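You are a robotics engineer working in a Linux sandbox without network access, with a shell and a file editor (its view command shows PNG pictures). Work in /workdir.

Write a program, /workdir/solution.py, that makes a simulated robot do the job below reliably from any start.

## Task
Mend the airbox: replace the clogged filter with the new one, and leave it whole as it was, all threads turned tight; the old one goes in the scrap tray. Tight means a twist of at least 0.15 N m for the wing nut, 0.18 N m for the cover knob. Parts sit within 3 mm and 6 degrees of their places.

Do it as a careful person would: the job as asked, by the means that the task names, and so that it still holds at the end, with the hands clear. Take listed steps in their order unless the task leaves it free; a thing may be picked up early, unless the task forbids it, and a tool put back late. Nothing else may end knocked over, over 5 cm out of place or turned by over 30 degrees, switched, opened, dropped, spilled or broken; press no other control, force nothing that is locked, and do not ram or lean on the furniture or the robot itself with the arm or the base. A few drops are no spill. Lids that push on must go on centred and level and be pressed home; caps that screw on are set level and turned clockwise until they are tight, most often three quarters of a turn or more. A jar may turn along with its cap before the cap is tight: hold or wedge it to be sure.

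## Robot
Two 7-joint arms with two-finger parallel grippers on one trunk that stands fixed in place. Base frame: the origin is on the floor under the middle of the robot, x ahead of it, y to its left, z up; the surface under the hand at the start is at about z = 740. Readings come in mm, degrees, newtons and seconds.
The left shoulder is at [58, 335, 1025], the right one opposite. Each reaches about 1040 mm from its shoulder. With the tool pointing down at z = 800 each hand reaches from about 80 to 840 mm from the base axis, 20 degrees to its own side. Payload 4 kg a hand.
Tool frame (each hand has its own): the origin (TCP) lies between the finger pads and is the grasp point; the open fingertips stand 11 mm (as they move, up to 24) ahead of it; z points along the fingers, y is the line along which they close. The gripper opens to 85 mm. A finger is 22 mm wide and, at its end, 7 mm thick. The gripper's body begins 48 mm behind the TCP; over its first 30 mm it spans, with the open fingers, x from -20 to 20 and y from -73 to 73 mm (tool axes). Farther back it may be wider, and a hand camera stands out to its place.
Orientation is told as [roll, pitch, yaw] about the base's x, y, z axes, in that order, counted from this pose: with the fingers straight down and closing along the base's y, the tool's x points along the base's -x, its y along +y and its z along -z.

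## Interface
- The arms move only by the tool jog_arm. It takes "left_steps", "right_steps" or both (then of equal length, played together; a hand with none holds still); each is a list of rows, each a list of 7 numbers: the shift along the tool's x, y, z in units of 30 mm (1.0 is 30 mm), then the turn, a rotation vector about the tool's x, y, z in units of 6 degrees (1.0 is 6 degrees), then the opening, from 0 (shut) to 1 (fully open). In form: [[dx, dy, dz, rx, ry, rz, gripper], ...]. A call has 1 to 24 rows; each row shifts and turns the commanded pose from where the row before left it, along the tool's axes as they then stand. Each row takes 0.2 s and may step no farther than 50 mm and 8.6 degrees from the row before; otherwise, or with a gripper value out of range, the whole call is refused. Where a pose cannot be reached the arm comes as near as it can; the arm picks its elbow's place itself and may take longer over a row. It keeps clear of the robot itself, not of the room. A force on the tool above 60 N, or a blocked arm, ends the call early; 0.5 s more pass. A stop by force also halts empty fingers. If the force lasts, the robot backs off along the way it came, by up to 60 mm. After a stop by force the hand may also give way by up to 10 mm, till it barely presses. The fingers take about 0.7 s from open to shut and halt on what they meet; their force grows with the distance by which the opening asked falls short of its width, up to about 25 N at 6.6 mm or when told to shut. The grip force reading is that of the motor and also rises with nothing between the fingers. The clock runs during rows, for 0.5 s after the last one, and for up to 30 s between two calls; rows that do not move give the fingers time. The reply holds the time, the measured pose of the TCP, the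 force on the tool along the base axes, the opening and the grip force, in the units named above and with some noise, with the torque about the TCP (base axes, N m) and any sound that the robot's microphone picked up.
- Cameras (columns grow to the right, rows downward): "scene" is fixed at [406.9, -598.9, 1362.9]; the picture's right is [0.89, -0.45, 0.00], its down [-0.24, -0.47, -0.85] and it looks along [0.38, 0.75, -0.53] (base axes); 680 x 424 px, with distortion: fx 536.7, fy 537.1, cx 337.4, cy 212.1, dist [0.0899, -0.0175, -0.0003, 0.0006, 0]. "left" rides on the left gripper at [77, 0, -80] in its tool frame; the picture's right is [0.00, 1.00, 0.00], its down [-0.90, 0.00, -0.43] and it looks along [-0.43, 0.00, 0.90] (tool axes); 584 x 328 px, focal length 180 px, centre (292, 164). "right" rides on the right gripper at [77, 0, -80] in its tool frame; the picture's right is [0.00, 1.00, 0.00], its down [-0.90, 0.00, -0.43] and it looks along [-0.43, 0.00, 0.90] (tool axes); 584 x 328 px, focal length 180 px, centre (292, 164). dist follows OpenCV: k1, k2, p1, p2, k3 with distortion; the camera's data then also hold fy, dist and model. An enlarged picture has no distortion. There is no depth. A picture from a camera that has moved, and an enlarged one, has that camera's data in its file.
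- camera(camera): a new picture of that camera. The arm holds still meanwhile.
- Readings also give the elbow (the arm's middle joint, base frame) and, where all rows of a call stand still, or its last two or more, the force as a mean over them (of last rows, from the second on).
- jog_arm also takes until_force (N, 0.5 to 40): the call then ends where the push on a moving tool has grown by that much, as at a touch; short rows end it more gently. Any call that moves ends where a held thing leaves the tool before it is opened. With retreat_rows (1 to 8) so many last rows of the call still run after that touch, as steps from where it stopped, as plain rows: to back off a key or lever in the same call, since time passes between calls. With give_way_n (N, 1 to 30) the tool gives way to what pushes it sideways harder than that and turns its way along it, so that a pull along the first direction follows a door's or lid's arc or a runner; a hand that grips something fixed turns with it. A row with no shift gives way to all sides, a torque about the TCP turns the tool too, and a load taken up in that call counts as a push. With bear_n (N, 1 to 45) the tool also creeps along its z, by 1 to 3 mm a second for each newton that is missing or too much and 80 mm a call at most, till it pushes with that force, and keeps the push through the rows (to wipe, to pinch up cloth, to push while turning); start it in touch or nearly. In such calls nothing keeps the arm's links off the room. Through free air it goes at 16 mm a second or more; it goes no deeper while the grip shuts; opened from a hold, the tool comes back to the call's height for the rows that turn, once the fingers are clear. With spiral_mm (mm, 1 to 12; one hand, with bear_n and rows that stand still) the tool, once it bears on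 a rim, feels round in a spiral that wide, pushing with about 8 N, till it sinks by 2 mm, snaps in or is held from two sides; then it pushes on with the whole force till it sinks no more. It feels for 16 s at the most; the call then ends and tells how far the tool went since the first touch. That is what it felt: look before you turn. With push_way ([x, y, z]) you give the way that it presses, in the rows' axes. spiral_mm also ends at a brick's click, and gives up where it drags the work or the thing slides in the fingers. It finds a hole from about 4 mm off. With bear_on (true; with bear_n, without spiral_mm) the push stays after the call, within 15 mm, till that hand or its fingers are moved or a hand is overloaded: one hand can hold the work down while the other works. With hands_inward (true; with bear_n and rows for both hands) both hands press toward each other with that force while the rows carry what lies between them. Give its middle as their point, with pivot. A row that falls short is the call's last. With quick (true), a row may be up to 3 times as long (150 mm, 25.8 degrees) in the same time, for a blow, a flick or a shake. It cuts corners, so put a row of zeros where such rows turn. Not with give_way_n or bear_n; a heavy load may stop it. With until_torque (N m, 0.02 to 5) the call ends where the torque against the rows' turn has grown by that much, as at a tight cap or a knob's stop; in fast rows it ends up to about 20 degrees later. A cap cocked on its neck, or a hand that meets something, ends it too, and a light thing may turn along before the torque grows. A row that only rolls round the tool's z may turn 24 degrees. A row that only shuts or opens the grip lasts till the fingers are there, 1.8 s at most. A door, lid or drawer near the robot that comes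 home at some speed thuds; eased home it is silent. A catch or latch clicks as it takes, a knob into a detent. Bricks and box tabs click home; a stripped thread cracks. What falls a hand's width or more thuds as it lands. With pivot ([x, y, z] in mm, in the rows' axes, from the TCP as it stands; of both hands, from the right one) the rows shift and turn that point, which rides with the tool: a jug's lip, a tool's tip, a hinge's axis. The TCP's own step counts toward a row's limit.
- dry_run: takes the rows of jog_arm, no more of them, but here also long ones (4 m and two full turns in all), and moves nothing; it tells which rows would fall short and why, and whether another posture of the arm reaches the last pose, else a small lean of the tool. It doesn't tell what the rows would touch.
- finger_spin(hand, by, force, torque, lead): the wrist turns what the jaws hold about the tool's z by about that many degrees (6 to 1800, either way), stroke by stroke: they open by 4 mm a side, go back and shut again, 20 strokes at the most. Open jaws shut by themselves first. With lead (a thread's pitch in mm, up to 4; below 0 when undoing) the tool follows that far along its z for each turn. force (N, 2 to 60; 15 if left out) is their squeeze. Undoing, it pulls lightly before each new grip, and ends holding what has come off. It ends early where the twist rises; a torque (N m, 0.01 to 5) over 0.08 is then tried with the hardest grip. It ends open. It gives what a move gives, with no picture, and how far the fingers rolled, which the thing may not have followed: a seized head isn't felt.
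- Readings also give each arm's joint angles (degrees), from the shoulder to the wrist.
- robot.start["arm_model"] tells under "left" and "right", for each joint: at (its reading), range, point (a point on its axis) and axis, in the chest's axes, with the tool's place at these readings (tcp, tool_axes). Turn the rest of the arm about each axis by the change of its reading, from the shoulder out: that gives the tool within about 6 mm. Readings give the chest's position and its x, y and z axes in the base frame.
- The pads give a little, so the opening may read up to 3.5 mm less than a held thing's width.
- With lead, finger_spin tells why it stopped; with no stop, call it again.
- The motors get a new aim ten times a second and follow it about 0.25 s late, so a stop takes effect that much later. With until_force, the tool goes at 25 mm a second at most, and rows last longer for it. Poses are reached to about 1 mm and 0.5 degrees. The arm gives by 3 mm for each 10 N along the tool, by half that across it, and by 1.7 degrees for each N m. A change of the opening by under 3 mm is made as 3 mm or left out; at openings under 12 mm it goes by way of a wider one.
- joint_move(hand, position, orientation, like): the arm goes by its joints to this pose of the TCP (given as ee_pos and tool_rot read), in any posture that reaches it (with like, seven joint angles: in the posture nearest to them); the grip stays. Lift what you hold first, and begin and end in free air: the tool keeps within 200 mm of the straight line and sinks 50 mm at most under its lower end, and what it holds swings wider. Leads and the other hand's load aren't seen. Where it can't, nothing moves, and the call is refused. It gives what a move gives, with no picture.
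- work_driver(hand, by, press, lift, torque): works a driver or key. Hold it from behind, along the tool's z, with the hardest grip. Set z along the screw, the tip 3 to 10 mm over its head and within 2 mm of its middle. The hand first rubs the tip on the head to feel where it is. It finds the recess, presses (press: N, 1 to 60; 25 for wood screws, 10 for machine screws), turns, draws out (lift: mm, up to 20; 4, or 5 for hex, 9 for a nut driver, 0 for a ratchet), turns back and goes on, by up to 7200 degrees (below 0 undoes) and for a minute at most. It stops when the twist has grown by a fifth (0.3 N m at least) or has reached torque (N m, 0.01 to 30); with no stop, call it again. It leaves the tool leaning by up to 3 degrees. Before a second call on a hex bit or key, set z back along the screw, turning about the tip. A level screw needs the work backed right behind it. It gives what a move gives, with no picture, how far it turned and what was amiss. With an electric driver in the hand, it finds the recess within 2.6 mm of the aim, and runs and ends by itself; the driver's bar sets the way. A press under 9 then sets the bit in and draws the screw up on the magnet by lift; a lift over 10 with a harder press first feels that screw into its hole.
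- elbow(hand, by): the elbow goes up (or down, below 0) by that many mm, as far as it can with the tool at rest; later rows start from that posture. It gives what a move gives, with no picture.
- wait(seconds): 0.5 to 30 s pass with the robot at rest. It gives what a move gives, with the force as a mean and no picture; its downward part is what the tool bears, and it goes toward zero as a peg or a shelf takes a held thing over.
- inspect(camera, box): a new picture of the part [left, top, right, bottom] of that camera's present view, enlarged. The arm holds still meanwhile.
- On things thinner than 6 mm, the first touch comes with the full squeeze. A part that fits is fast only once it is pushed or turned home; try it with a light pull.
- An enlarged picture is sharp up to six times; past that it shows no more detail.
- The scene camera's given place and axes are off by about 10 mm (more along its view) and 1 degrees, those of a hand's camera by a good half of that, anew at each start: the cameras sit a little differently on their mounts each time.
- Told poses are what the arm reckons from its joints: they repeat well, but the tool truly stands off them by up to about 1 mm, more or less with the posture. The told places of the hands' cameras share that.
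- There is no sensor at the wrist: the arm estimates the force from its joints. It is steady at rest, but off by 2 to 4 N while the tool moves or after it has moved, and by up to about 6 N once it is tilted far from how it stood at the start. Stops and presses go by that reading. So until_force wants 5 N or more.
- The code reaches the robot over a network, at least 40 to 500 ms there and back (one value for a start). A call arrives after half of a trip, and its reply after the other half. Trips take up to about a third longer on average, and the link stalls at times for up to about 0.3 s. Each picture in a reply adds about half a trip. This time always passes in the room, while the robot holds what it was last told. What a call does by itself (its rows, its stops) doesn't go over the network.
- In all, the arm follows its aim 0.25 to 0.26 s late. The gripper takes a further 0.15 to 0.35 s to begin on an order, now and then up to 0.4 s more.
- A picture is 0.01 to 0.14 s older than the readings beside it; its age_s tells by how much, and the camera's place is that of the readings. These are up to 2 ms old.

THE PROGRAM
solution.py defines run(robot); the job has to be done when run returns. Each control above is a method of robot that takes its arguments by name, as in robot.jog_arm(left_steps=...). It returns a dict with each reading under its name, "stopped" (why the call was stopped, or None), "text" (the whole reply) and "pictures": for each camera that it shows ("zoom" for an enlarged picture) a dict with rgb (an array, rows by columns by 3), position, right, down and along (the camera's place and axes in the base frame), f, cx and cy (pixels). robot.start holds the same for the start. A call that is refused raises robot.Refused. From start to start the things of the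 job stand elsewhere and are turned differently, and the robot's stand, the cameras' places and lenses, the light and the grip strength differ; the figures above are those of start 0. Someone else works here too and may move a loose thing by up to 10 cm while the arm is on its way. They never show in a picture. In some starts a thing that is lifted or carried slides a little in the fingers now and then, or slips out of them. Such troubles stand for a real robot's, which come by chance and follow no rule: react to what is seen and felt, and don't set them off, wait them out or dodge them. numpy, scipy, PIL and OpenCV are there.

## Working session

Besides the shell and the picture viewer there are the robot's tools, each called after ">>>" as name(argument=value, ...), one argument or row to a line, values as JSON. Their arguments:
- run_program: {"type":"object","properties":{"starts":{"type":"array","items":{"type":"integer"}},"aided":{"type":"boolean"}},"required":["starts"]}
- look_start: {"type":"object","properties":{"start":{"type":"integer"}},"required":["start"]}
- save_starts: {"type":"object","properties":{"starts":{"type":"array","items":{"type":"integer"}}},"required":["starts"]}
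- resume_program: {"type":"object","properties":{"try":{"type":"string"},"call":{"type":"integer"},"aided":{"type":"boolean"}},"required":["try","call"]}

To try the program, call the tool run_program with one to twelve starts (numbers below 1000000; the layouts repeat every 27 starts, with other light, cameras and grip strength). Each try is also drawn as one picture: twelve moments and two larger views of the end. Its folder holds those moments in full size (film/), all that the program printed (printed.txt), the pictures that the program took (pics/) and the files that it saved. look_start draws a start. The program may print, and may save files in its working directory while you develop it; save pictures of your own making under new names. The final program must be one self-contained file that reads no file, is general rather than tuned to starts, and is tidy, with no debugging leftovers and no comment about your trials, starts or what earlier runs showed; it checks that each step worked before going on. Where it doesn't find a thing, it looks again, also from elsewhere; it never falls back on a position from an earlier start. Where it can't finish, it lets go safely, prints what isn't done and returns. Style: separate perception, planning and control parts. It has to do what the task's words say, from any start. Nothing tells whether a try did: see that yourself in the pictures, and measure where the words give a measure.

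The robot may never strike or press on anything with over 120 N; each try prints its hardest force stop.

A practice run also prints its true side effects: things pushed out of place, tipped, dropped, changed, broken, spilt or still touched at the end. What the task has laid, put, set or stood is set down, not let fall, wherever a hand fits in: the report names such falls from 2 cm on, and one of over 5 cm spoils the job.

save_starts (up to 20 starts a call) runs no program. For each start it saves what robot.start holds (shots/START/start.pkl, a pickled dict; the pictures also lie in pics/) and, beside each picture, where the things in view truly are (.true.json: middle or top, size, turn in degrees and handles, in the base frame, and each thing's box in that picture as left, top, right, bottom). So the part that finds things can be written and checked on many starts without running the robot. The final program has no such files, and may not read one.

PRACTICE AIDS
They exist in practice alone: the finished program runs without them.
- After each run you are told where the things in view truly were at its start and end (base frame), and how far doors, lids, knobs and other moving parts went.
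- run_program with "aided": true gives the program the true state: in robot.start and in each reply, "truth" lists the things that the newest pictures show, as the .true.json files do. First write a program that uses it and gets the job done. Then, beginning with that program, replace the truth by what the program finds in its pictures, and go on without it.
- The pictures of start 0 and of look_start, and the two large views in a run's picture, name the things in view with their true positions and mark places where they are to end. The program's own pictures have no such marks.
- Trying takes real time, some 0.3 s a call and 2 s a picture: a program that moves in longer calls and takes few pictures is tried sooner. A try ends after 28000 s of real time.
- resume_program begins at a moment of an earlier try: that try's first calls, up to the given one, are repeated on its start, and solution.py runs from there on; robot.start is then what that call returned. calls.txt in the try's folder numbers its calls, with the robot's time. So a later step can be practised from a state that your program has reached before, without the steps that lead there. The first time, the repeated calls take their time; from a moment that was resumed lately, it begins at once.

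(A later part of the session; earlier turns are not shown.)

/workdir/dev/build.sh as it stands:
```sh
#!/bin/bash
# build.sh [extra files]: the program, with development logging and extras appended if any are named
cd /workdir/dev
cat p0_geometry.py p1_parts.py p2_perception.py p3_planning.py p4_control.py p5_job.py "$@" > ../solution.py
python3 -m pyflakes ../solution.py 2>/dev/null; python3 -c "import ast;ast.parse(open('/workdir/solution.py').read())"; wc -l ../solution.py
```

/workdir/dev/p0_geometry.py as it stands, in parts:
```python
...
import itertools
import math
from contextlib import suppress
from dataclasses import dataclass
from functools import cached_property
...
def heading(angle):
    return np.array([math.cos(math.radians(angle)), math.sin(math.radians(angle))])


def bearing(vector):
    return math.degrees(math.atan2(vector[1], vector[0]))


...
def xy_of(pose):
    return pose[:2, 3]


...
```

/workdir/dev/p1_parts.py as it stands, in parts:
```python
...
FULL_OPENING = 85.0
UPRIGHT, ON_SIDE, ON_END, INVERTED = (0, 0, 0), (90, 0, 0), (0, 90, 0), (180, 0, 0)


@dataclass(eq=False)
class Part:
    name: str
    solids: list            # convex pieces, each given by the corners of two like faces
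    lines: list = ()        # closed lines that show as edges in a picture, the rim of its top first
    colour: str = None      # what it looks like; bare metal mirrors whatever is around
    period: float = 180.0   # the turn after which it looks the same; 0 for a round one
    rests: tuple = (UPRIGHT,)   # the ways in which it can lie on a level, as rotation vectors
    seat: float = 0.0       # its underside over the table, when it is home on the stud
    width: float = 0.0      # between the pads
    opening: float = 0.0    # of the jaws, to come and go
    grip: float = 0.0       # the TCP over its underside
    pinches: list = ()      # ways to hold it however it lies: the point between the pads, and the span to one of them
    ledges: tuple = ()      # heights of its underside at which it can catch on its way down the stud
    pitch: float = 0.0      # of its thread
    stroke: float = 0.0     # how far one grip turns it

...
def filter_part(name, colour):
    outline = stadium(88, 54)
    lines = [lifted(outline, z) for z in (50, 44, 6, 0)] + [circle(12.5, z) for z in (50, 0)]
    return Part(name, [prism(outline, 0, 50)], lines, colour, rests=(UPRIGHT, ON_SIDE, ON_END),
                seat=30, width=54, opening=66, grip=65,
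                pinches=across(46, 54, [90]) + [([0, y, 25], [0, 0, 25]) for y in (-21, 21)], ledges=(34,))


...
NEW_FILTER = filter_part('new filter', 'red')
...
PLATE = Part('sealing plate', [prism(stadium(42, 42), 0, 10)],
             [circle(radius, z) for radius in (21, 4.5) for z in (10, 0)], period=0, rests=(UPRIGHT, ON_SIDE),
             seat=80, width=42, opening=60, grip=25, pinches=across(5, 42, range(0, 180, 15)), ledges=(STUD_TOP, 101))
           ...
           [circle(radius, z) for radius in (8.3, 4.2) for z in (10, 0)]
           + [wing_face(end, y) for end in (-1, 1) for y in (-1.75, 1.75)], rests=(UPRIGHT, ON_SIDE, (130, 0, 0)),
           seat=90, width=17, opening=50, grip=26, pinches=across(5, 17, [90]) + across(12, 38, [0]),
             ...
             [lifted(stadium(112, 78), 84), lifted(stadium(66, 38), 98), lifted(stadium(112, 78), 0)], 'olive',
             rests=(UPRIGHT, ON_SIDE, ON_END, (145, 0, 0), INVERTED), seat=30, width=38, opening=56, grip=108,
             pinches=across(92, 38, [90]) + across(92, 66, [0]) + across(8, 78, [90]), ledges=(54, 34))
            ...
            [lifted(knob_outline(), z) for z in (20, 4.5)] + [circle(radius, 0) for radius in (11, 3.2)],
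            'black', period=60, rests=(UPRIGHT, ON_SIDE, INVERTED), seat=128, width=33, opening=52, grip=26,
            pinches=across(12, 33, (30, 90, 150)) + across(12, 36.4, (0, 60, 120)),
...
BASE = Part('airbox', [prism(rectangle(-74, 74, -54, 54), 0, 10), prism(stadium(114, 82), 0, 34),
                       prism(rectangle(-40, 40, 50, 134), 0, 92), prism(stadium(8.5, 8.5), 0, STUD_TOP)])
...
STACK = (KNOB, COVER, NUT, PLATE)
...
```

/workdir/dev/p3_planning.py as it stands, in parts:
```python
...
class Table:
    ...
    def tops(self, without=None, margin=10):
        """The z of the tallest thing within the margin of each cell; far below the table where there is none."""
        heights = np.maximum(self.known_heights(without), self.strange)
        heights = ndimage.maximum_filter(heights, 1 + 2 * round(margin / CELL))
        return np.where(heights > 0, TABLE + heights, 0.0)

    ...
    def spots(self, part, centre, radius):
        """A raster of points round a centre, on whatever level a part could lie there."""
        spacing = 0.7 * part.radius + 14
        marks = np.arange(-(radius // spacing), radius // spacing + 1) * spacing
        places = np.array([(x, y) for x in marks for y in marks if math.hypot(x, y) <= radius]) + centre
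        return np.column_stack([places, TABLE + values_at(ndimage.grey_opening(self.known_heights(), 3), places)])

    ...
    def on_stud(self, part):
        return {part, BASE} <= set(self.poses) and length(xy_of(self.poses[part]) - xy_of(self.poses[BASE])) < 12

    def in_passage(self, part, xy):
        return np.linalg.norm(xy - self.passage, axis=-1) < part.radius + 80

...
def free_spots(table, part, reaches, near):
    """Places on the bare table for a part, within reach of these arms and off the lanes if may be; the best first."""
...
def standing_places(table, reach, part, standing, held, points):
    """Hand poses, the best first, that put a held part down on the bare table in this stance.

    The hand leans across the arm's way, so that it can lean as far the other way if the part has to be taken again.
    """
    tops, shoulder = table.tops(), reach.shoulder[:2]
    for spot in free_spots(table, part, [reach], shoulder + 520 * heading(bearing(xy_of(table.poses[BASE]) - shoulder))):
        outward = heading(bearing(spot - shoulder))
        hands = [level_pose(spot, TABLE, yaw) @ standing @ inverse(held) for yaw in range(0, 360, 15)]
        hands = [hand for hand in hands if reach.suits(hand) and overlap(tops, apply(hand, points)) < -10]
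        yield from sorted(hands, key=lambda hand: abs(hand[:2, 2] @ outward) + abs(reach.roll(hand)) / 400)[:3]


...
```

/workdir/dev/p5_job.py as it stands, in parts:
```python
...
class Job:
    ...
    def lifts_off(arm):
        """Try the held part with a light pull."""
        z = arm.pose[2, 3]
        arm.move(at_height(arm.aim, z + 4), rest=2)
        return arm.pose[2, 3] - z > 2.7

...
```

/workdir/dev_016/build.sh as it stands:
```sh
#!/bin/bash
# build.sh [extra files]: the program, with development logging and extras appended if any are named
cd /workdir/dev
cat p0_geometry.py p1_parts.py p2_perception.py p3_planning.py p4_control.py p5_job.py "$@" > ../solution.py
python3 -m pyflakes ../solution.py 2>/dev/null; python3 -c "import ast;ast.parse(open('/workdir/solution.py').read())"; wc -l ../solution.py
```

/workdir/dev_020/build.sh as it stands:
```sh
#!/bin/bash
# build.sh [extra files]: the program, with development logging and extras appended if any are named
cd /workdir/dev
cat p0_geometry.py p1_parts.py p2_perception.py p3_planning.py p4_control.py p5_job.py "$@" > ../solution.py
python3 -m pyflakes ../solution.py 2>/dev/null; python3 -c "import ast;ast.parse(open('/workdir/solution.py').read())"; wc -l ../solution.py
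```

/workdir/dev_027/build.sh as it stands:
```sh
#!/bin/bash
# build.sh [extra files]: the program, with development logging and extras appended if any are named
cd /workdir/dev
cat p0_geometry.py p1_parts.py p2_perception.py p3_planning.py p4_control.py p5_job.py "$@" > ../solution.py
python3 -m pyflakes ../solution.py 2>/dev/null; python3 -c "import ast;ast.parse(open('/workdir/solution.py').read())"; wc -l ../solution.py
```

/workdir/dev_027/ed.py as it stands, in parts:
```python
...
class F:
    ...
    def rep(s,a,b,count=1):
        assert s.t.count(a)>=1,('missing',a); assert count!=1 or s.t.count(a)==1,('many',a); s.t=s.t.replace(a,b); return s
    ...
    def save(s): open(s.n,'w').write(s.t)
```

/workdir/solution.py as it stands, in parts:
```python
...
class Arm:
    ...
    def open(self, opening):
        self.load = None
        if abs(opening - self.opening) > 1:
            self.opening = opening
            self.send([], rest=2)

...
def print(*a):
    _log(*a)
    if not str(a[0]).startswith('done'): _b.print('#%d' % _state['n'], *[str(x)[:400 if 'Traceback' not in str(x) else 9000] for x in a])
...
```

```bash
cd /workdir/dev && sed -n 1,350p p5_job.py
```

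```text
# ======================================================================================================================
# The job
# ======================================================================================================================

TIGHT = 0.28                # N m: enough over what is asked to cover the error of the torque's reading
TRIES = 12
LOOKOUT = TABLE + 195       # the z from which a hand looks for a lost part


class Job:
    def __init__(self, robot):
        readings = dict(robot.start)
        self.arms = [Arm(robot, side, readings) for side in ('left', 'right')]
        self.main = self.helper = None
        self.table = Table()
        self.poses = self.table.poses
        self.homes = {}                 # each part's pose on the stud
        self.threads = {}               # for each thread, the degrees through which it held when it was undone
        self.slack = 0.0                # the degrees through which the thread in hand is sure to run free
        self.to_do = ['find the airbox, the new filter and the tray',
                      *(f'take off the {part.name}' for part in STACK),
                      'put the clogged filter in the tray',
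                      *(f'fit the {part.name}' for part in (NEW_FILTER, *reversed(STACK)))]

    def run(self):
        self.survey()
        self.done()
        for part in STACK:
            self.retry(self.set_aside, part)
            self.done()
        self.retry(self.scrap, OLD_FILTER)
        self.done()
        for part in (NEW_FILTER, *reversed(STACK)):
            self.retry(self.mount, part)
            self.done()
        self.park(self.main)

    def done(self):
        print('done:', self.to_do.pop(0))

    def retry(self, step, part):
        lost = None
        for tries_left in reversed(range(TRIES)):
            try:
                if lost:
                    self.recover(*lost)
                return step(part)
            except Mishap as mishap:
                if not tries_left:
                    raise
                print(f'{mishap}; looking for it again')
                lost = mishap.part, self.back_off(mishap.part)

    def back_off(self, part):
        """Open and lift the hand that lost or missed a part; gives the pose in which the part was last known."""
        last = self.poses.pop(part, None)
        for arm in self.arms:
            last = arm.load_pose if arm.load else last
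            if arm.opening == 0:
                arm.open(min(arm.span + 12, FULL_OPENING))
            self.withdraw(arm, LOOKOUT)
        return last

    def give_up(self):
        """Put down what is held, and take the hands away."""
        for arm in self.arms:
            if arm.load and (length(xy_of(arm.load_pose) - self.stud) > 12 or self.lift_off_stud(arm)):
                self.put_down(arm, free_place(self.table, arm.load, [arm.reach], xy_of(arm.pose)))
            elif arm.opening == 0:
                arm.open(min(arm.span + 12, FULL_OPENING))
            self.withdraw(arm, LOOKOUT)

    # ---- Getting about -----------------------------------------------------------------------------------------------

    @property
    def stud(self):
        return xy_of(self.poses[BASE])

    def go(self, arm, goal):
        arm.take_stock()
        far = length(xy_of(goal) - xy_of(arm.pose)) > 30
        if arm.load and far:
            stopped = arm.follow(low_route(self.table, arm.reach, arm.load, arm.aim, goal, arm.points), 25)
        else:
            tops = np.maximum(self.table.tops(), TABLE + 50 * far)
            stopped = any(arm.move(corner, 25 if arm.load else 40)
                          for corner in route(tops, arm.reach, arm.aim, arm.roll, goal, arm.points))
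        if stopped or (arm.take_stock() and arm.move(goal)):
            raise Trouble(f'the {arm.side} hand ran into something')

    def go_over(self, arm, pose):
        """Take the hand, upright, to this pose, or as far above it as there has to be for room."""
        hand = upright(pose)
        z = lowest_z(np.maximum(self.table.tops(), TABLE), hand, arm.points)
        self.go(arm, at_height(hand, max(hand[2, 3], z)))

    def straighten(self, arm):
        if tilt_of(arm.aim) > 20:
            self.go_over(arm, arm.aim)
        if arm.wound_up and tilt_of(arm.aim) < 10 and not arm.load:
            arm.move(at_height(arm.aim, TABLE + 320))
            arm.unwind()

    def travel(self, arm, goal):
        """Take the hand to a pose. It leans and straightens only on the spot, or else its wrist may flip over."""
        self.straighten(arm)
        if tilt_of(goal) > 20:
            self.go_over(arm, goal)
        self.go(arm, goal)

    def withdraw(self, arm, z):
        """Draw the hand back along its fingers, and then up to this z at least."""
        if arm.aim[2, 3] < z - 1 or tilt_of(arm.aim) > 20:
            arm.move(arm.aim @ nudge([0, 0, 40, 0, 0, 0]), 10)
            self.straighten(arm)
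            arm.move(at_height(arm.aim, max(arm.aim[2, 3], z)))

    def arm_near(self, xy):
        """The main hand if it can work upright at this place, else the nearer one."""
        if self.main.reach.distance(xy) <= UPRIGHT_REACH:
            return self.main
        return min(self.arms, key=lambda arm: arm.reach.distance(xy))

    def arm_for(self, part):
        return self.arm_near(xy_of(self.poses[part]))

    def park(self, arm):
        spot = np.array([420.0, 470.0 * arm.sign])
        if length(xy_of(arm.pose) - spot) > 10:
            self.withdraw(arm, LOOKOUT)
            roll = np.clip(arm.roll, -MAX_ROLL, MAX_ROLL)
            self.travel(arm, level_pose(spot, TABLE + 290, arm.reach.yaw_for(spot, roll)))

    def make_room_for(self, arm):
        for other in self.arms:
            if other is not arm:
                self.park(other)

    def hand_over(self, arm, xy, z, roll):
        self.straighten(arm)
        self.go_over(arm, level_pose(xy, z, arm.reach.yaw_for(xy, roll)))

    # ---- Looking -----------------------------------------------------------------------------------------------------

    def look(self, arm, part, guess, radius):
        """The part near the guess and the right way up, as the hand sees it from where it is; or None."""
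        view = arm.close_view(apply(guess, [0, 0, 0.8 * part.height]), 1.1 * part.radius + radius)
        sighting = locate(view, part, guess, radius, ANY_HEIGHT, self.table.solids(without=part))
        if sighting and abs(sighting.pose[2, 3] - guess[2, 3]) < 20 and not upside_down(part, sighting.pose, [view]):
            return sighting
        return None

    def scan(self, arm, view, part, z):
        """Take a close look at the likeliest places for an upright part in a wide view."""
        spots = lifted(self.table.spots(part, xy_of(arm.pose), 600)[:, :2], z)
        found = candidates(view, part, spots, [UPRIGHT], self.table.solids(without=part))
        for merit, guess in best_apart(found, 4, 25.0):
            sighting = merit > 0.1 and self.look(arm, part, guess, 12)
            if sighting:
                return sighting
        return None

    def lookouts(self):
        """Takes the hands, one after the other, to places high over the table."""
        yield from self.arms
        for arm in self.arms:
            xy = 550 * heading(bearing(xy_of(arm.pose)))
            self.hand_over(arm, xy, TABLE + 310, -20 * arm.sign)
            yield arm
        for arm in self.arms:
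            self.make_room_for(arm)
            for angle, roll in ((5, 60), (25, -60), (45, 0)):
                self.hand_over(arm, 530 * heading(angle * arm.sign), TABLE + 310, roll * arm.sign)
                yield arm

    def survey(self):
        wanted = {COVER: TABLE + COVER.seat, NEW_FILTER: TABLE, TRAY: TABLE}
        views = []
        for arm in self.arms:
            self.straighten(arm)
        for arm in self.lookouts():
            views.append(arm.wide_view())
            for part, z in list(wanted.items()):
                sighting = self.scan(arm, views[-1], part, z)
                if sighting:
                    self.poses[part] = level_pose(xy_of(sighting.pose), wanted.pop(part), yaw_of(sighting.pose))
            if not wanted and len(views) > 1:
                break
        if wanted:
            raise Trouble('not found: ' + ', '.join(part.name for part in wanted))
        self.note_airbox(xy_of(self.poses[COVER]), yaw_of(self.poses[COVER]))
        self.main, self.helper = sorted(self.arms, key=lambda arm: arm.reach.distance(self.stud) - 5 * arm.sign)
        self.park(self.helper)
        views += self.measure_airbox()
        self.table.survey(views)
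        with suppress(Trouble):
            self.table.passage = xy_of(self.common_place(NEW_FILTER))
        for part in (TRAY, NEW_FILTER):
            self.table.keep_free(self.stud, xy_of(self.poses[part]) if self.arm_for(part) is self.main
                                 else xy_of(self.common_place(NEW_FILTER)))

    def note_airbox(self, stud, yaw):
        """The carburettor, along the base's y, lies on the side away from the robot."""
        yaw = bearing(stud) - 90 + wrap(yaw - bearing(stud) + 90, 180)
        self.poses[BASE] = level_pose(stud, TABLE, yaw)
        for part in FILTERS + STACK:
            self.homes[part] = level_pose(stud, TABLE + part.seat, yaw)
        self.poses.update({part: self.homes[part] for part in (OLD_FILTER, *STACK)})

    def measure_airbox(self):
        """Look at the airbox from all round: that gives the stud's place and the error of the hand's camera."""
        arm, views, sightings = self.main, [], []
        for roll, z in ((-110, 205), (-40, 190), (35, 205), (110, 185), (0, 215), (-75, 200)):
            self.hand_over(arm, self.stud, TABLE + z, roll * arm.sign)
            arm.send([], rest=1)
            views.append(arm.wide_view())
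            view = arm.close_view(apply(self.poses[COVER], [0, 0, 90]), 66)
            cover = locate(view, COVER, self.poses[COVER], 25, ANY_HEIGHT, KNOB.planes_at(self.poses[KNOB]),
                           12 if sightings else 90)
            knob = cover and locate(view, KNOB, moved(cover.pose, dz=COVER.height), 4, ANY_HEIGHT)
            if knob:
                sightings += [cover, knob]
                self.note_airbox(xy_of(knob.pose), yaw_of(cover.pose))
                self.poses[KNOB] = level_pose(self.stud, TABLE + KNOB.seat, yaw_of(knob.pose))
            if len(sightings) >= 8:
                error, poses, miss = reconcile(sightings, {part: self.poses[part] for part in (COVER, KNOB)},
                                               STANDING, CAMERA_ERROR)
                if miss < 1.0:
                    arm.camera_error = error
                    self.note_airbox(xy_of(poses[KNOB]), yaw_of(poses[COVER]))
                    self.poses.update(poses)
                    for view in views:
                        view.camera = view.told @ arm.camera_error
                    return views
        raise Trouble('the airbox could not be measured')

    def seen_on_stud(self, arm, part, guess):
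        """Look for a part on the stud from several sides, at each height at which it can rest there."""
        aslant = wrap(yaw_of(guess) + 60 - arm.reach.yaw_for(self.stud, 0), 180)
        as_it_is = np.clip(arm.roll, -MAX_ROLL, MAX_ROLL) if length(xy_of(arm.pose) - self.stud) < 5 else 0
        heights = [part.seat, *(ledge for ledge in part.ledges if ledge > part.seat + 12)]
        heights.sort(key=lambda height: abs(TABLE + height - guess[2, 3]))
        for roll in (aslant if part is NUT else as_it_is, 50, -50, 110):
            self.hand_over(arm, self.stud, TABLE + max(part.seat + part.grip, STUD_TOP) + 35, roll)
            for height in heights:
                sighting = self.look(arm, part, level_pose(self.stud, TABLE + height, yaw_of(guess)), 6)
                if sighting and length(xy_of(sighting.pose) - self.stud) < 12:
                    self.poses[part] = sighting.pose
                    return True
        return False

    def find_on_stud(self, arm, part):
        if not self.seen_on_stud(arm, part, self.poses[part]):
            raise Mishap(part, 'is not to be seen on the stud')
        return self.poses[part]

    def find_on_table(self, arm, part):
        """Hover over an upright part and find its pose."""
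        for _ in range(3):
            guess = self.poses[part]
            self.travel(arm, self.hover_over(arm, part, guess))
            sighting = self.look(arm, part, guess, 14)
            if not sighting:
                raise Mishap(part, 'is not as it was')
            if arm is self.main and abs(sighting.pose[2, 3] - guess[2, 3]) < 3:
                sighting = fit(sighting.view, part, at_height(sighting.pose, guess[2, 3]), sighting.pose, STANDING,
                               self.table.solids(without=part))
            self.poses[part] = level_pose(xy_of(sighting.pose), guess[2, 3], yaw_of(sighting.pose))
            if length(xy_of(sighting.pose) - xy_of(sighting.view.hand)) < 20:
                break
        return self.poses[part]

    def hover_over(self, arm, part, pose):
        if part is TRAY:
            return moved(self.hover_over(arm, OLD_FILTER, pose), dz=60)
        hand = best_grasp(self.table.tops(without=part), arm.reach, part, pose)[1]
        return at_height(hand, max(hand[2, 3] + 45, TABLE + 90))

    def check_hold(self, arm):
        """See how the part lies in the fingers; only the main hand's camera is known well enough for that."""
        part = arm.load
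        if arm is self.main:
            view = arm.close_view(apply(arm.load_pose, [0, 0, 0.8 * part.height]), 1.1 * part.radius + 8)
            swing = 36 if part is NUT else 0            # the pads hold it by its round hub
            sighting = locate(view, part, view.hand @ arm.held, 8, HELD + [0, 0, 0, 0, 0, swing], within=swing)
            if sighting:
                arm.held = inverse(view.hand) @ sighting.pose

    # ---- Getting a lost part back ------------------------------------------------------------------------------------

    def recover(self, part, last):
        """Find a part however it has come to lie, and see that it is on the stud or stands free on the table."""
        if length(xy_of(last) - self.stud) < 25 and self.seen_on_stud(self.main, part, last):
            return
        pose = self.search(part, part.place_at(last))
        if pose[:3, 0] @ last[:3, 0] < 0:
            pose = pose @ nudge([0, 0, 0, 0, 0, 180])
        if part is NUT and abs(tilt_of(pose) - 90) < 15:
            pose = self.tip_onto_wings(pose)
        self.poses[part] = pose
        arm = self.arm_for(part)
        if part is TRAY or (tilt_of(pose) < 5 and self.stands_free(arm, part, pose)):
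            self.poses[part] = level_pose(xy_of(pose), TABLE, yaw_of(pose))
        else:
            self.make_room_for(arm)
            self.stand_up(arm, part, pose)

    def stands_free(self, arm, part, pose):
        return (pose[2, 3] < TABLE + 3.5 and arm.reach.distance(xy_of(pose)) < UPRIGHT_REACH
                and values_at(self.table.room(without=part), xy_of(pose)) > part.radius
                and best_grasp(self.table.tops(without=part), arm.reach, part, pose)[0] < 1.3)

    def viewpoints(self, centre):
        """Where to look from, as (place, roll): all round the centre first, then all over the table."""
        places = GRID[20::36, 20::36][self.table.bare[20::36, 20::36]]
        places = [xy for xy in places if any(320 < arm.reach.distance(xy) < 760 for arm in self.arms)]
        places.sort(key=lambda xy: length(xy - centre))
        return [(centre, roll) for roll in (0, 115, -115, 55)] + [(xy, roll) for roll in (-60, 60) for xy in places]

    def search(self, part, centre):
        """The pose of a part that may lie anywhere and anyhow."""
        for xy, roll in self.viewpoints(centre):
            arm = self.arm_near(xy)
            self.make_room_for(arm)
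            arm.open(FULL_OPENING)
            self.hand_over(arm, xy, LOOKOUT + part.radius / 2, roll)
            view, others = arm.sharp_view(), self.table.solids()
            found = candidates(view, part, self.table.spots(part, xy, 190), part.rests, others)
            starts = [rocked(view, part, pose, others) for _, pose in best_apart(
                [(merit, pose) for merit, pose in found if self.table.has_room_for(part, pose)], 25, 3.0)]
            sightings = [fit(view, part, start, start, LOOSE, others) for start in starts]
            found = [(s.share, s.pose) for s in sightings if believable(s, others)
                     and self.table.has_room_for(part, s.pose)]
            for _, guess in best_apart(found, 2, 3.0):
                pose = self.confirm(part, guess)
                if pose is not None:
                    return pose
        raise Trouble(f'the {part.name} is lost')

    def confirm(self, part, guess):
        """The pose on which close looks from three sides agree; or None."""
        arm = self.arm_near(part.place_at(guess))
        self.make_room_for(arm)
        sightings, others = [], self.table.solids()
        for looks, roll in enumerate((0, 110, -110, -55, 55), 1):
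            self.hand_over(arm, part.place_at(guess), apply(guess, part.corners)[:, 2].max() + 60, roll)
            view = arm.close_view(apply(guess, part.middle), 1.2 * max(part.radius, length(part.middle)) + 16)
            sighting = locate(view, part, guess, 14, LOOSE, others, within=6)
            if sighting:
                sightings.append(sighting)
```

```bash
cd /workdir/dev && sed -n 351,700p p5_job.py; cat dbg.py
```

```text
                guess = sighting.pose
            if 3 in (len(sightings), looks - len(sightings)):
                break
        if len(sightings) < 2:
            return None
        if part is KNOB:
            other_way = [fit(s.view, part, *[part.turned_over(s.pose)] * 2, LOOSE, others) for s in sightings]
            sightings = max(sightings, other_way, key=lambda group: sum(s.share for s in group))
        doubt = CAMERA_ERROR / (20 if arm is self.main else 1)
        error, poses, miss = reconcile(sightings, {part: sightings[-1].pose}, LOOSE, doubt)
        pose = poses[part]
        if upside_down(part, pose, [sighting.view for sighting in sightings]):
            pose = part.turned_over(pose)
        agreed = miss < 1.2 and length(error[:3, 3]) < 2 + 2.5 * length(doubt[:3])
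        return pose if agreed and part.foot_at(pose) > TABLE - 7 and self.table.has_room_for(part, pose) else None

    def tip_onto_wings(self, pose):
        """The nut on its side gives no good hold; pressed down by its wings, it tips onto them. Gives its new pose."""
        arm = self.arm_near(xy_of(pose))
        hand = wing_press(self.table, arm.reach, pose)
        if hand is None:
            return pose
        arm.open(WING_GAP)
        self.travel(arm, moved(hand, dz=22))
        arm.settle(moved(hand, dz=22), 0.6)
        arm.shift(-22, 1.5, until_force=8)
        self.withdraw(arm, TABLE + 90)
        return self.search(NUT, NUT.place_at(pose))

    def stand_up(self, arm, part, pose):
        """Take a part as it lies, and put it down at a free place as nearly upright as the hand can."""
        for width, hand, standing in pinches(self.table, arm.reach, part, pose)[:30]:
            if arm.can_reach(hand):
                break
        else:
            raise Trouble(f'the {part.name} lies where no hand can get at it')
        arm.open(min(width + 12, FULL_OPENING))
        points = hand_points(arm.opening)
        self.travel(arm, hand @ nudge([0, 0, 45, 0, 0, 0]))
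        self.close_in(arm, part, hand, width)
        arm.held = inverse(hand) @ pose
        del self.poses[part]
        arm.shift(30, 8, until_force=20)
        while arm.load:
            self.straighten(arm)
            goals = standing_places(self.table, arm.reach, part, standing, arm.held, points)
            self.set_down(arm, next(filter(arm.can_reach, goals)), TABLE)
        self.find_on_table(arm, part)

    # ---- Taking and putting ------------------------------------------------------------------------------------------

    @staticmethod
    def close_in(arm, part, hand, span):
        """Go the last bit to a part with the jaws open, and shut them."""
        if length(steps_of(inverse(arm.reach.leaned(hand)) @ arm.pose)[3:]) > 8:
            raise Mishap(part, 'could not be reached')
        if arm.move(hand, 5, until_force=12) and length((inverse(hand) @ arm.pose)[:3, 3]) > 2.5:
            raise Mishap(part, 'was in the way of the fingers')
        arm.settle(hand, 0.6)
        arm.shut_on(part, span)

    def grasp(self, arm, part, hand):
        """Take an upright part from above."""
        self.travel(arm, at_height(hand, max(arm.aim[2, 3], hand[2, 3] + 25)))
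        arm.move(moved(hand, dz=part.height - part.grip + 28))
        self.close_in(arm, part, hand, part.width)
        seen = inverse(arm.pose) @ self.poses[part]
        squared = yaw_of(seen) - wrap(yaw_of(seen), part.period or 1)
        arm.held = level_pose([seen[0, 3], 0], seen[2, 3], squared)

    def pick_up(self, arm, part):
        """The helper sees less exactly, so it opens wider; a filter it takes deeper, since no stud limits its hold."""
        self.make_room_for(arm)
        arm.open(part.opening if arm is self.main else FULL_OPENING)
        hand = best_grasp(self.table.tops(without=part), arm.reach, part, self.find_on_table(arm, part))[1]
        self.grasp(arm, part, moved(hand, dz=-10 if arm is self.helper and part in FILTERS else 0))
        del self.poses[part]
        arm.shift(30, 8)
        self.check_hold(arm)

    def put_down(self, arm, place):
        """Put the held part upright at a place on the table or in the tray, or near by if that place is taken."""
        while arm.load:
            hand = best_grasp(self.table.tops(), arm.reach, arm.load, place)[1]
            pose = level_pose(xy_of(place), place[2, 3], yaw_of(hand) + yaw_of(arm.held))
            if not self.set_down(arm, pose @ inverse(arm.held), place[2, 3]):
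                place = free_place(self.table, arm.load, [arm.reach], xy_of(place))

    def put_aside(self, arm):
        self.put_down(arm, free_place(self.table, arm.load, [arm.reach], self.stud + [0, 60 * arm.sign]))

    def set_down(self, arm, goal, z):
        """Take the hand to this pose and let go, if a level at this z is felt there; tells whether it did."""
        part = arm.load
        self.travel(arm, moved(goal, dz=38))
        height = (goal @ arm.held)[2, 3] - TABLE
        sag = 11 + tilt_of(goal) / 3
        if not (arm.lower(height + 12, 5) or arm.lower(height - sag, 1.2)) or arm.load_height > height + sag:
            print(f'the {part.name} does not come to rest where it should; choosing another place')
            self.table.block(part.place_at(arm.load_pose), part.radius, max(part.foot_at(arm.load_pose), TABLE + 10))
            arm.shift(30)
            return False
        self.poses[part] = level_pose(xy_of(arm.load_pose), z, yaw_of(arm.load_pose))
        arm.open(min(arm.span + 12, FULL_OPENING))
        self.withdraw(arm, max(arm.aim[2, 3] + 45, TABLE + 90))
        return True

    def take_off(self, part):
        """Take a part off the stud, unscrewing it if it is threaded, and hold it over the stud."""
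        arm = self.main
        self.make_room_for(arm)
        arm.open(part.opening)
        pose = self.find_on_stud(arm, part)
        if part.pitch:
            self.unscrew(arm, part)
        else:
            self.grasp(arm, part, best_grasp(np.zeros(GRID.shape[:2]), arm.reach, part, pose)[1])
        del self.poses[part]
        if not self.lift_off_stud(arm):
            raise Trouble(f'the {part.name} does not come off the stud')
        self.check_hold(arm)

    @staticmethod
    def lift_off_stud(arm):
        return not arm.shift(STUD_TOP + 10 - arm.load_height, 5, until_force=15)

    def set_aside(self, part):
        if self.table.on_stud(part):
            self.take_off(part)
            self.put_aside(self.main)
            self.find_on_table(self.main, part)

    def scrap(self, part):
        carrier = self.arm_for(TRAY)
        if self.table.on_stud(part):
            if carrier is self.main:
                self.find_on_table(carrier, TRAY)
                self.take_off(part)
            else:
                place = self.passing_place(part)
                self.take_off(part)
                self.put_down(self.main, place)
        if not carrier.load:
            self.bring_near(carrier, part)
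            self.make_room_for(carrier)
            self.find_on_table(carrier, TRAY)
            self.pick_up(carrier, part)
        self.put_down(carrier, moved(self.poses[TRAY], dz=TRAY_FLOOR))
        self.find_on_table(carrier, part)
        self.find_on_table(carrier, TRAY)
        if not self.table.in_tray(part):
            raise Mishap(part, 'is not in the tray')

    def bring_near(self, taker, part):
        """Put a part that this hand could not take upright at a place where it can."""
        if taker.reach.distance(xy_of(self.poses[part])) > UPRIGHT_REACH:
            arm = self.arm_for(part)
            place = free_place(self.table, part, [arm.reach], self.stud) if arm is taker else self.passing_place(part)
            self.pick_up(arm, part)
            self.put_down(arm, place)

    def common_place(self, part):
        return free_place(self.table, part, [self.main.reach, self.helper.reach], self.stud)

    def passing_place(self, part):
        """A free place that both hands reach; if there is none, the parts that stand there are put elsewhere."""
        with suppress(Trouble):
            return self.common_place(part)
        for other in {NEW_FILTER, *STACK} - {part}:
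            if not self.table.on_stud(other) and self.table.in_passage(other, xy_of(self.poses[other])):
                self.pick_up(self.main, other)
                self.put_aside(self.main)
        return self.common_place(part)

    def mount(self, part):
        """Put a part on the stud and see that it is home. One that has fallen onto the stud is put on afresh."""
        arm = self.main
        if self.table.on_stud(part):
            self.take_off(part)
        else:
            self.bring_near(arm, part)
            self.pick_up(arm, part)
        if not self.lower_onto_stud(arm, part) or (part.pitch and not self.start_thread(arm, part)):
            if not self.lift_off_stud(arm):
                raise Trouble(f'the {part.name} is stuck on the stud')
            self.put_aside(arm)
            raise Mishap(part, 'did not go onto the stud')
        if part.pitch:
            self.screw_down(arm, part)
        else:
            self.let_go_on_stud(arm, part)
        arm.shift(30)
        off = inverse(self.homes[part]) @ self.find_on_stud(arm, part)
        if length(off[:2, 3]) > 3 or abs(off[2, 3]) > 3:
            raise Mishap(part, 'is not home')

    def let_go_on_stud(self, arm, part):
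        self.poses[part] = level_pose(self.stud, arm.load_pose[2, 3], yaw_of(arm.load_pose))
        arm.open(part.opening)

    def lower_onto_stud(self, arm, part):
        """Lower the held part down the stud, feeling for the way wherever it catches; tells whether it got there."""
        turns = np.arange(0, 360, 360 if part is COVER else 15 if part.pitch or not part.period else part.period)
        home = min((self.homes[part] @ nudge([0, 0, 0, 0, 0, angle]) for angle in turns),
                   key=lambda pose: abs(arm.reach.roll(pose @ inverse(arm.held)) - part.stroke / 2))

        def hand_at(height):
            return at_height(home, TABLE + height) @ inverse(arm.held)

        self.travel(arm, hand_at(STUD_TOP + 10))
        self.check_hold(arm)
        arm.move(hand_at(STUD_TOP + 10))
        if part.ledges[0] < STUD_TOP:
            arm.move(hand_at(part.ledges[0] + 10), 4, until_force=7)
        rest = part.seat + part.pitch * (self.threads.get(part, 0) + part.stroke / 2) / 360

        def feed(height, step):
            for _ in range(3):
                if not arm.lower(height, step) or arm.load_height < rest + 1.5:
                    break
                arm.send([], rest=2, bear_n=8, spiral_mm=3)

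        for ledge in part.ledges:
            feed(ledge + 4, 4)
            if abs(arm.load_height - ledge - 4) < 2:
                arm.settle(hand_at(ledge + 4), 0.3, arm.held[:3, 3])
            feed(ledge - 9, 1)
        if arm.load_height > rest + 6:
            feed(rest + 4, 4)
        if arm.load_height > rest + 1:
            feed(rest - 8, 1)
        if arm.load_height > rest + 3:
            self.check_hold(arm)
        return arm.load_height < rest + 3

    # ---- Threads -----------------------------------------------------------------------------------------------------

    def hand_on_stud(self, arm, part, roll):
        """The hold on a threaded part at which the wrist's roll is nearest to this."""
        pose = self.poses[part]
        off = wrap(arm.reach.yaw_for(self.stud, roll) - yaw_of(pose), part.period)
        options = [roll - off + step for step in (0, part.period, -part.period)]
        roll = next(option for option in options if abs(option) <= MAX_ROLL)
        return level_pose(self.stud, pose[2, 3] + part.grip, arm.reach.yaw_for(self.stud, roll))

    def regrip(self, arm, part, roll, turned):
        """Let go of a part that has been turned so far on its thread, turn the wrist back and take it again."""
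        self.poses[part] = level_pose(self.stud, self.poses[part][2, 3] + part.pitch * turned / 360,
                                      yaw_of(arm.load_pose))
        hand = self.hand_on_stud(arm, part, roll)
        arm.open(part.opening)
        arm.play(arm.spun(arm.reach.roll(hand) - arm.roll, 20) + [hand], rest=1)
        arm.settle(hand, 0.8)
        arm.shut_on(part, part.width)
        arm.held = inverse(hand) @ self.poses[part]

    @staticmethod
    def lifts_off(arm):
        """Try the held part with a light pull."""
        z = arm.pose[2, 3]
        arm.move(at_height(arm.aim, z + 4), rest=2)
        return arm.pose[2, 3] - z > 2.7

    def unscrew(self, arm, part):
        self.grasp(arm, part, self.hand_on_stud(arm, part, -part.stroke / 2))
        total = 0
        while total < 15 * 360:
            angle = part.stroke / 2 - arm.roll
            arm.play(arm.spun(angle, 20 if total else 6))
            if self.lifts_off(arm):
                self.threads.setdefault(part, total)
                return
            total += angle
            self.regrip(arm, part, -part.stroke / 2, angle)
        raise Trouble(f'the {part.name} does not come off its thread')

    def start_thread(self, arm, part):
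        """Turn the part about the stud under a light push; tells whether it no longer lifts off."""
        for _ in range(6):
            start, axis = arm.pose, level_pose(self.stud, 0, 0)
            arm.play([moved(axis @ nudge([0, 0, 0, 0, 0, -a]) @ inverse(axis) @ start, dz=-1.5 - part.pitch * a / 360)
                      for a in np.arange(8, arm.roll + part.stroke / 2, 8)])
            if not self.lifts_off(arm):
                self.slack = self.threads[part] - 1.5 * part.stroke
                self.poses[part] = level_pose(self.stud, TABLE + part.seat + part.pitch * self.threads[part] / 360, 0)
                return True
            arm.play(arm.spun(part.stroke / 2 - arm.roll, 20))
            arm.lower(arm.load_height - 12, 1)
        return False

    def screw_down(self, arm, part):
        """Run the part down its thread, fast as far as that is sure to be free, then slowly till it is tight."""
        turned = 0
        for _ in range(round(15 * 360 / part.stroke)):
            self.regrip(arm, part, part.stroke / 2, turned)
            start = arm.roll
            if self.slack < part.stroke:
                if self.tighten(arm, part):
                    return
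            elif arm.play(arm.spun(-part.stroke / 2 - start, 20), until_torque=0.5):
                self.slack = 0
            turned = arm.roll - start
            self.slack += turned
        raise Trouble(f'the {part.name} does not come tight')

    def tighten(self, arm, part):
        """One slow stroke, in small steps once a twist sets in. What counts is the twist that goes as the jaws open."""
        width, small_steps = arm.width, 0
        while arm.roll > 5 - part.stroke / 2:
            if small_steps:
                small_steps -= 1
                arm.play(arm.spun(-2.5, 2.5), rest=3)
            elif arm.play(arm.spun(max(-part.stroke / 2 - arm.roll, -40), 2), rest=3, until_torque=0.35):
                small_steps = 10
                continue
            twist = arm.twist
            if twist > TIGHT + 0.12 or arm.width > width + 1.5:
                self.poses[part] = level_pose(self.stud, self.poses[part][2, 3], yaw_of(arm.load_pose))
                arm.open(part.opening)
                arm.send([], rest=3)
                return twist - arm.twist > TIGHT
        return False


def run(robot):
    job = Job(robot)
    try:
        job.run()
    except (Trouble, robot.Refused) as trouble:
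        print(f'stopping: {trouble}')
        try:
            job.give_up()
        except (Trouble, robot.Refused) as further:
            print(f'while letting go: {further}')
        print('not done: ' + '; '.join(job.to_do))


# ---------------- development logging (not part of the final program) ----------------
import time as _time, traceback as _tb
from PIL import Image as _Image
_run, _locate, _reconcile = run, locate, reconcile
_state = {'n': 0, 'k': 0, 'truth': {}}
np.set_printoptions(suppress=True, linewidth=200)
import builtins as _b
_file = open('log.txt', 'w')
def _log(*a): _b.print(*a, file=_file, flush=True)
def print(*a):
    _log(*a)
    if not str(a[0]).startswith('done'): _b.print('#%d' % _state['n'], *[str(x)[:400 if 'Traceback' not in str(x) else 9000] for x in a])
def _show(p): return np.r_[p[:3, 3], Rotation.from_matrix(p[:3, :3]).as_euler('xyz', degrees=True)].round(2).tolist()
def _caller():
    return '>'.join(f.name for f in _tb.extract_stack()[:-2] if f.name not in ('run', '_run', '<module>', 'send', 'play', 'retry', 'call', '<genexpr>', 'feed') and 'solution' in f.filename)[-60:]
class _Proxy:
    def __init__(s, r): s.r = r; s.start = r.start; s.Refused = r.Refused
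    def __getattr__(s, name):
        def call(**k):
            rep = getattr(s.r, name)(**k); _state['n'] += 1
            for t in rep.get('truth', []) or []:
                if 'centre' in t: _state['truth'][t['name']] = t
            if name == 'jog_arm':
                side = 'left' if 'left_steps' in k else 'right'; rows = np.array(k[side + '_steps']); g = lambda n: rep[side + '_' + n]
                extra = [l for l in rep['text'].split('\n') if l and not l.startswith(('left_', 'right_', 'chest', 't:', 'truth'))]
                extra = [l for l in extra if l != rep['stopped'] and 'joints allow' not in l]
                _log('#%d t%.0f %s %s n%d d%s r%.0f g%.0f %s -> %s %s F%s Mz%.2f w%.1f J%s %s %s' % (_state['n'], rep['t'], side[0], _caller(), len(rows), (rows[:, :3].sum(0) * [-30, 30, -30]).round(1).tolist(), -6 * rows[:, 5].sum(), rows[-1, 6] * 85,
                    {a: b for a, b in k.items() if 'steps' not in a} or '', g('ee_pos'), g('tool_rot'), g('force'), g('moment')[2], g('gripper_width'), str(np.round(g('joint angles')).astype(int).tolist()).replace(' ',''), ('STOP ' + rep['stopped']) if rep['stopped'] else '', extra or ''))
            elif name == 'joint_move': _log('#%d JOINT_MOVE' % _state['n'], k, rep[k['hand'] + '_joint angles']); _b.print('#%d joint move' % _state['n'])
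            elif name == 'dry_run': _log('#%d DRY' % _state['n'], rep['text'][:160].replace('\n', ' '))
            return rep
        return call
def locate(view, part, guess, radius, spreads, others=(), within=90.0):
    s = _locate(view, part, guess, radius, spreads, others, within); allf = _state['allf'][:3]; b = s or (allf[0] if allf else None)
    name = {'cover': 'airbox cover'}.get(part.name, part.name); t = _state['truth'].get(name)
    _log('   LOC #%d %s %s %s shares %s col %s pose %s%s%s' % (_state['n'], _caller(), part.name, 'ok' if s else 'NONE', [round(a.share, 2) for a in allf], b and round(colour_share(view, part, b.pose, others), 2), b and _show(b.pose),
          ' inhand %s' % _show(inverse(view.hand) @ b.pose) if b and spreads[0] < 10 else '', ' TRUE %s %s %s %s' % (t['centre'][:2], t['foot_top_z'][0], t['yaw'], t['tilt']) if t else ''))
    _state['k'] += 1
    with open('loc%04d%s.pkl' % (_state['n'], 'k' * (part is KNOB)), 'wb') as f:
        import pickle; pickle.dump(dict(n=_state['n'], part=part.name, guess=guess, radius=radius, spreads=spreads, others=list(others), within=within, told=view.told, camera=view.camera, hand=view.hand, table=view.table, fingers=view.fingers, focal=view.focal, centre=view.centre, pose=b and b.pose, ok=bool(s), truth=t, jpg=cv2.imencode('.png', view.rgb)[1]), f)
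    return s
_fits_near, _send = fits_near, Arm.send
def fits_near(*a): _state['allf'] = _fits_near(*a); return _state['allf']
def send(self, *a, **k):
    try: return _send(self, *a, **k)
    finally:
        d = self.pose[:3, 3] - self.aim[:3, 3]; r = steps_of(inverse(self.aim) @ self.pose)[3:]
        _log('   ~ off', d.round(1).tolist(), r.round(1).tolist(), ('h %.1f' % self.load_height) if self.load else '')
Arm.send = send
def reconcile(sightings, *a):
    e, p, m = _reconcile(sightings, *a); _log('   CAL', _show(e), {k.name: (_show(v), apply(v, k.middle).round(1).tolist(), round(tilt_of(v))) for k, v in p.items()}, round(m, 2), 'TRUE', [_true(k) for k in p]); return e, p, m
def _true(part):
    t = _state['truth'].get({'cover': 'airbox cover'}.get(part.name, part.name)); return t and (t['centre'], t['yaw'], t['tilt'])
_survey = Table.survey
def _map(self, views):
    _survey(self, views); im = np.dstack([self.bare * 120, np.minimum(self.known_heights() * 2, 255), self.strange * .9]).astype(np.uint8); cv2.imwrite('map.png', im[::-1, ::-1])
Table.survey = _map
_sharp, _search = Arm.sharp_view, Job.search
def sharp_view(arm):
    view = _sharp(arm); job, part, centre = _state['search']
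    with open('search%04d.pkl' % _state['n'], 'wb') as f:
        import pickle; pickle.dump(dict(part=part.name, centre=centre, poses={k.name: v for k, v in job.poses.items()}, told=view.told, camera=view.camera, hand=view.hand, table=view.table, fingers=view.fingers, focal=view.focal, vcentre=view.centre, truth=_true(part), jpg=cv2.imencode('.png', view.rgb)[1]), f)
    return view
def search(job, part, centre): _state['search'] = job, part, centre; return _search(job, part, centre)
Arm.sharp_view, Job.search = sharp_view, search
def run(robot):
    t = _time.time()
    try: _run(_Proxy(robot))
    except Exception: print(_tb.format_exc())
    print('real seconds', round(_time.time() - t))
```

```bash
cd /workdir/dev && cp -r ../dev ../dev_031 && ./build.sh && awk 'length>120{print FILENAME": "FNR": "length}' p*.py; python3 - <<'E'
import ast,re,collections
src=open('/workdir/solution.py').read()
t=ast.parse(src)
names=collections.Counter(re.findall(r'[A-Za-z_][A-Za-z_0-9]*',src))
defs=set()
for n in ast.walk(t):
    if isinstance(n,(ast.FunctionDef,ast.ClassDef)): defs.add(n.name)
    if isinstance(n,ast.Assign):
        for x in n.targets:
            for y in ast.walk(x):
                if isinstance(y,ast.Name): defs.add(y.id)
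                if isinstance(y,ast.Attribute): defs.add(y.attr)
    if isinstance(n,ast.AnnAssign) and isinstance(n.target,ast.Name): defs.add(n.target.id)
print([d for d in defs if names[d]<2])
# unused args
for n in ast.walk(t):
    if isinstance(n,ast.FunctionDef):
        used={y.id for y in ast.walk(n) if isinstance(y,ast.Name)}
        u=[a.arg for a in n.args.args if a.arg not in used and a.arg!='self']
        if u: print(n.name,u)
E
python3 -m pyflakes --version; python3 -m pycodestyle --version
```

```text
1915 ../solution.py
p3_planning.py: 304: 121
['__post_init__']
python3.13: No module named pyflakes
python3.13: No module named pycodestyle
```

```bash
cd /workdir/dev && cat ed.py && cat > /tmp/e.py <<'E'
from ed import F
f=F('p3_planning.py')
f.rep("""    tops, shoulder = table.tops(), reach.shoulder[:2]
    for spot in free_spots(table, part, [reach], shoulder + 520 * heading(bearing(xy_of(table.poses[BASE]) - shoulder))):
""","""    tops, shoulder = table.tops(), reach.shoulder[:2]
    handy = shoulder + 520 * heading(bearing(xy_of(table.poses[BASE]) - shoulder))
    for spot in free_spots(table, part, [reach], handy):
""")
f.save()
f=F('p1_parts.py')
f.rep("""    rests: tuple = (UPRIGHT,)   # the ways in which it can lie on a level, as rotation vectors
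""","""    rests: list = ()        # the other ways than upright in which it can lie on a level, as rotation vectors
""")
f.rep("rests=(UPRIGHT, ON_SIDE, ON_END),","rests=(ON_SIDE, ON_END),")
f.rep("rests=(UPRIGHT, ON_SIDE),","rests=(ON_SIDE,),")
f.rep("rests=(UPRIGHT, ON_SIDE, (130, 0, 0)),","rests=(ON_SIDE, ON_WINGS),")
f.rep("rests=(UPRIGHT, ON_SIDE, ON_END, (145, 0, 0), INVERTED),","rests=(ON_SIDE, ON_END, ON_SHOULDER, INVERTED),")
f.rep("rests=(UPRIGHT, ON_SIDE, INVERTED),","rests=(ON_SIDE, INVERTED),")
f.rep("""UPRIGHT, ON_SIDE, ON_END, INVERTED = (0, 0, 0), (90, 0, 0), (0, 90, 0), (180, 0, 0)
""","""UPRIGHT, ON_SIDE, ON_END, INVERTED = (0, 0, 0), (90, 0, 0), (0, 90, 0), (180, 0, 0)
ON_WINGS, ON_SHOULDER = (130, 0, 0), (145, 0, 0)
""")
f.save()
f=F('p5_job.py')
f.rep("self.table.spots(part, xy, 190), part.rests, others)","self.table.spots(part, xy, 190), [UPRIGHT, *part.rests], others)")
f.rep("""        for other in {NEW_FILTER, *STACK} - {part}:
            if not self.table.on_stud(other) and self.table.in_passage(other, xy_of(self.poses[other])):
""","""        for other in (NEW_FILTER, *STACK):
            if other is part or self.table.on_stud(other):
                continue
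            if self.table.in_passage(other, xy_of(self.poses[other])):
""")
f.rep("""        self.threads = {}               # for each thread, the degrees through which it held when it was undone
""","""        self.threads = Counter()        # for each thread, the degrees through which it held when it was undone
""")
f.rep("(self.threads.get(part, 0) + part.stroke / 2)","(self.threads[part] + part.stroke / 2)")
f.rep("""            if self.lifts_off(arm):
                self.threads.setdefault(part, total)
                return
            total += angle
""","""            if self.lifts_off(arm):
                return
            total += angle
            self.threads[part] = max(self.threads[part], total)
""")
f.save()
f=F('p0_geometry.py')
f.rep("import math\n","import math\nfrom collections import Counter\n")
f.save()
E
PYTHONPATH=. python3 /tmp/e.py && grep -n "rests" *.py | grep -v "^p[0-9]" | head; ./build.sh dbg.py; awk 'length>120{print FILENAME": "FNR": "length}' p*.py
```

```text
"""Small editing helpers."""
class F:
    def __init__(s,name): s.n='/workdir/dev/'+name; s.t=open(s.n).read()
    def rep(s,a,b,count=1):
        assert s.t.count(a)>=1,('missing',a); assert count!=1 or s.t.count(a)==1,('many',a); s.t=s.t.replace(a,b); return s
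    def sub(s,a,b,new):
        i=s.t.index(a); j=s.t.index(b,i+1) if b else len(s.t); s.t=s.t[:i]+new+s.t[j:]; return s
    def save(s): open(s.n,'w').write(s.t)
t12.py:15:    found = candidates(view, part, table.spots(part, xy_of(view.hand), 190), part.rests, others)
t4.py:17:        t0=time.time(); F=candidates(v,part,spots_of(T,part,d['centre'],180),part.rests,oth); t1=time.time()-t0
t5.py:8:    F=best_apart(candidates(v,part,spots_of(T,part,d['centre'],180),part.rests,oth),4,15.0)
t5.py:9:    F+=best_apart(candidates(v,part,np.array([[c[0],c[1],max(t['foot_top_z'][0],740)]]),part.rests,oth),2,3.0)
1992 ../solution.py
```

```bash
cd /workdir/dev && sed -i 's/190), part.rests, others)/190), [UPRIGHT, *part.rests], others)/' t12.py && echo ok
```

```text
ok
```

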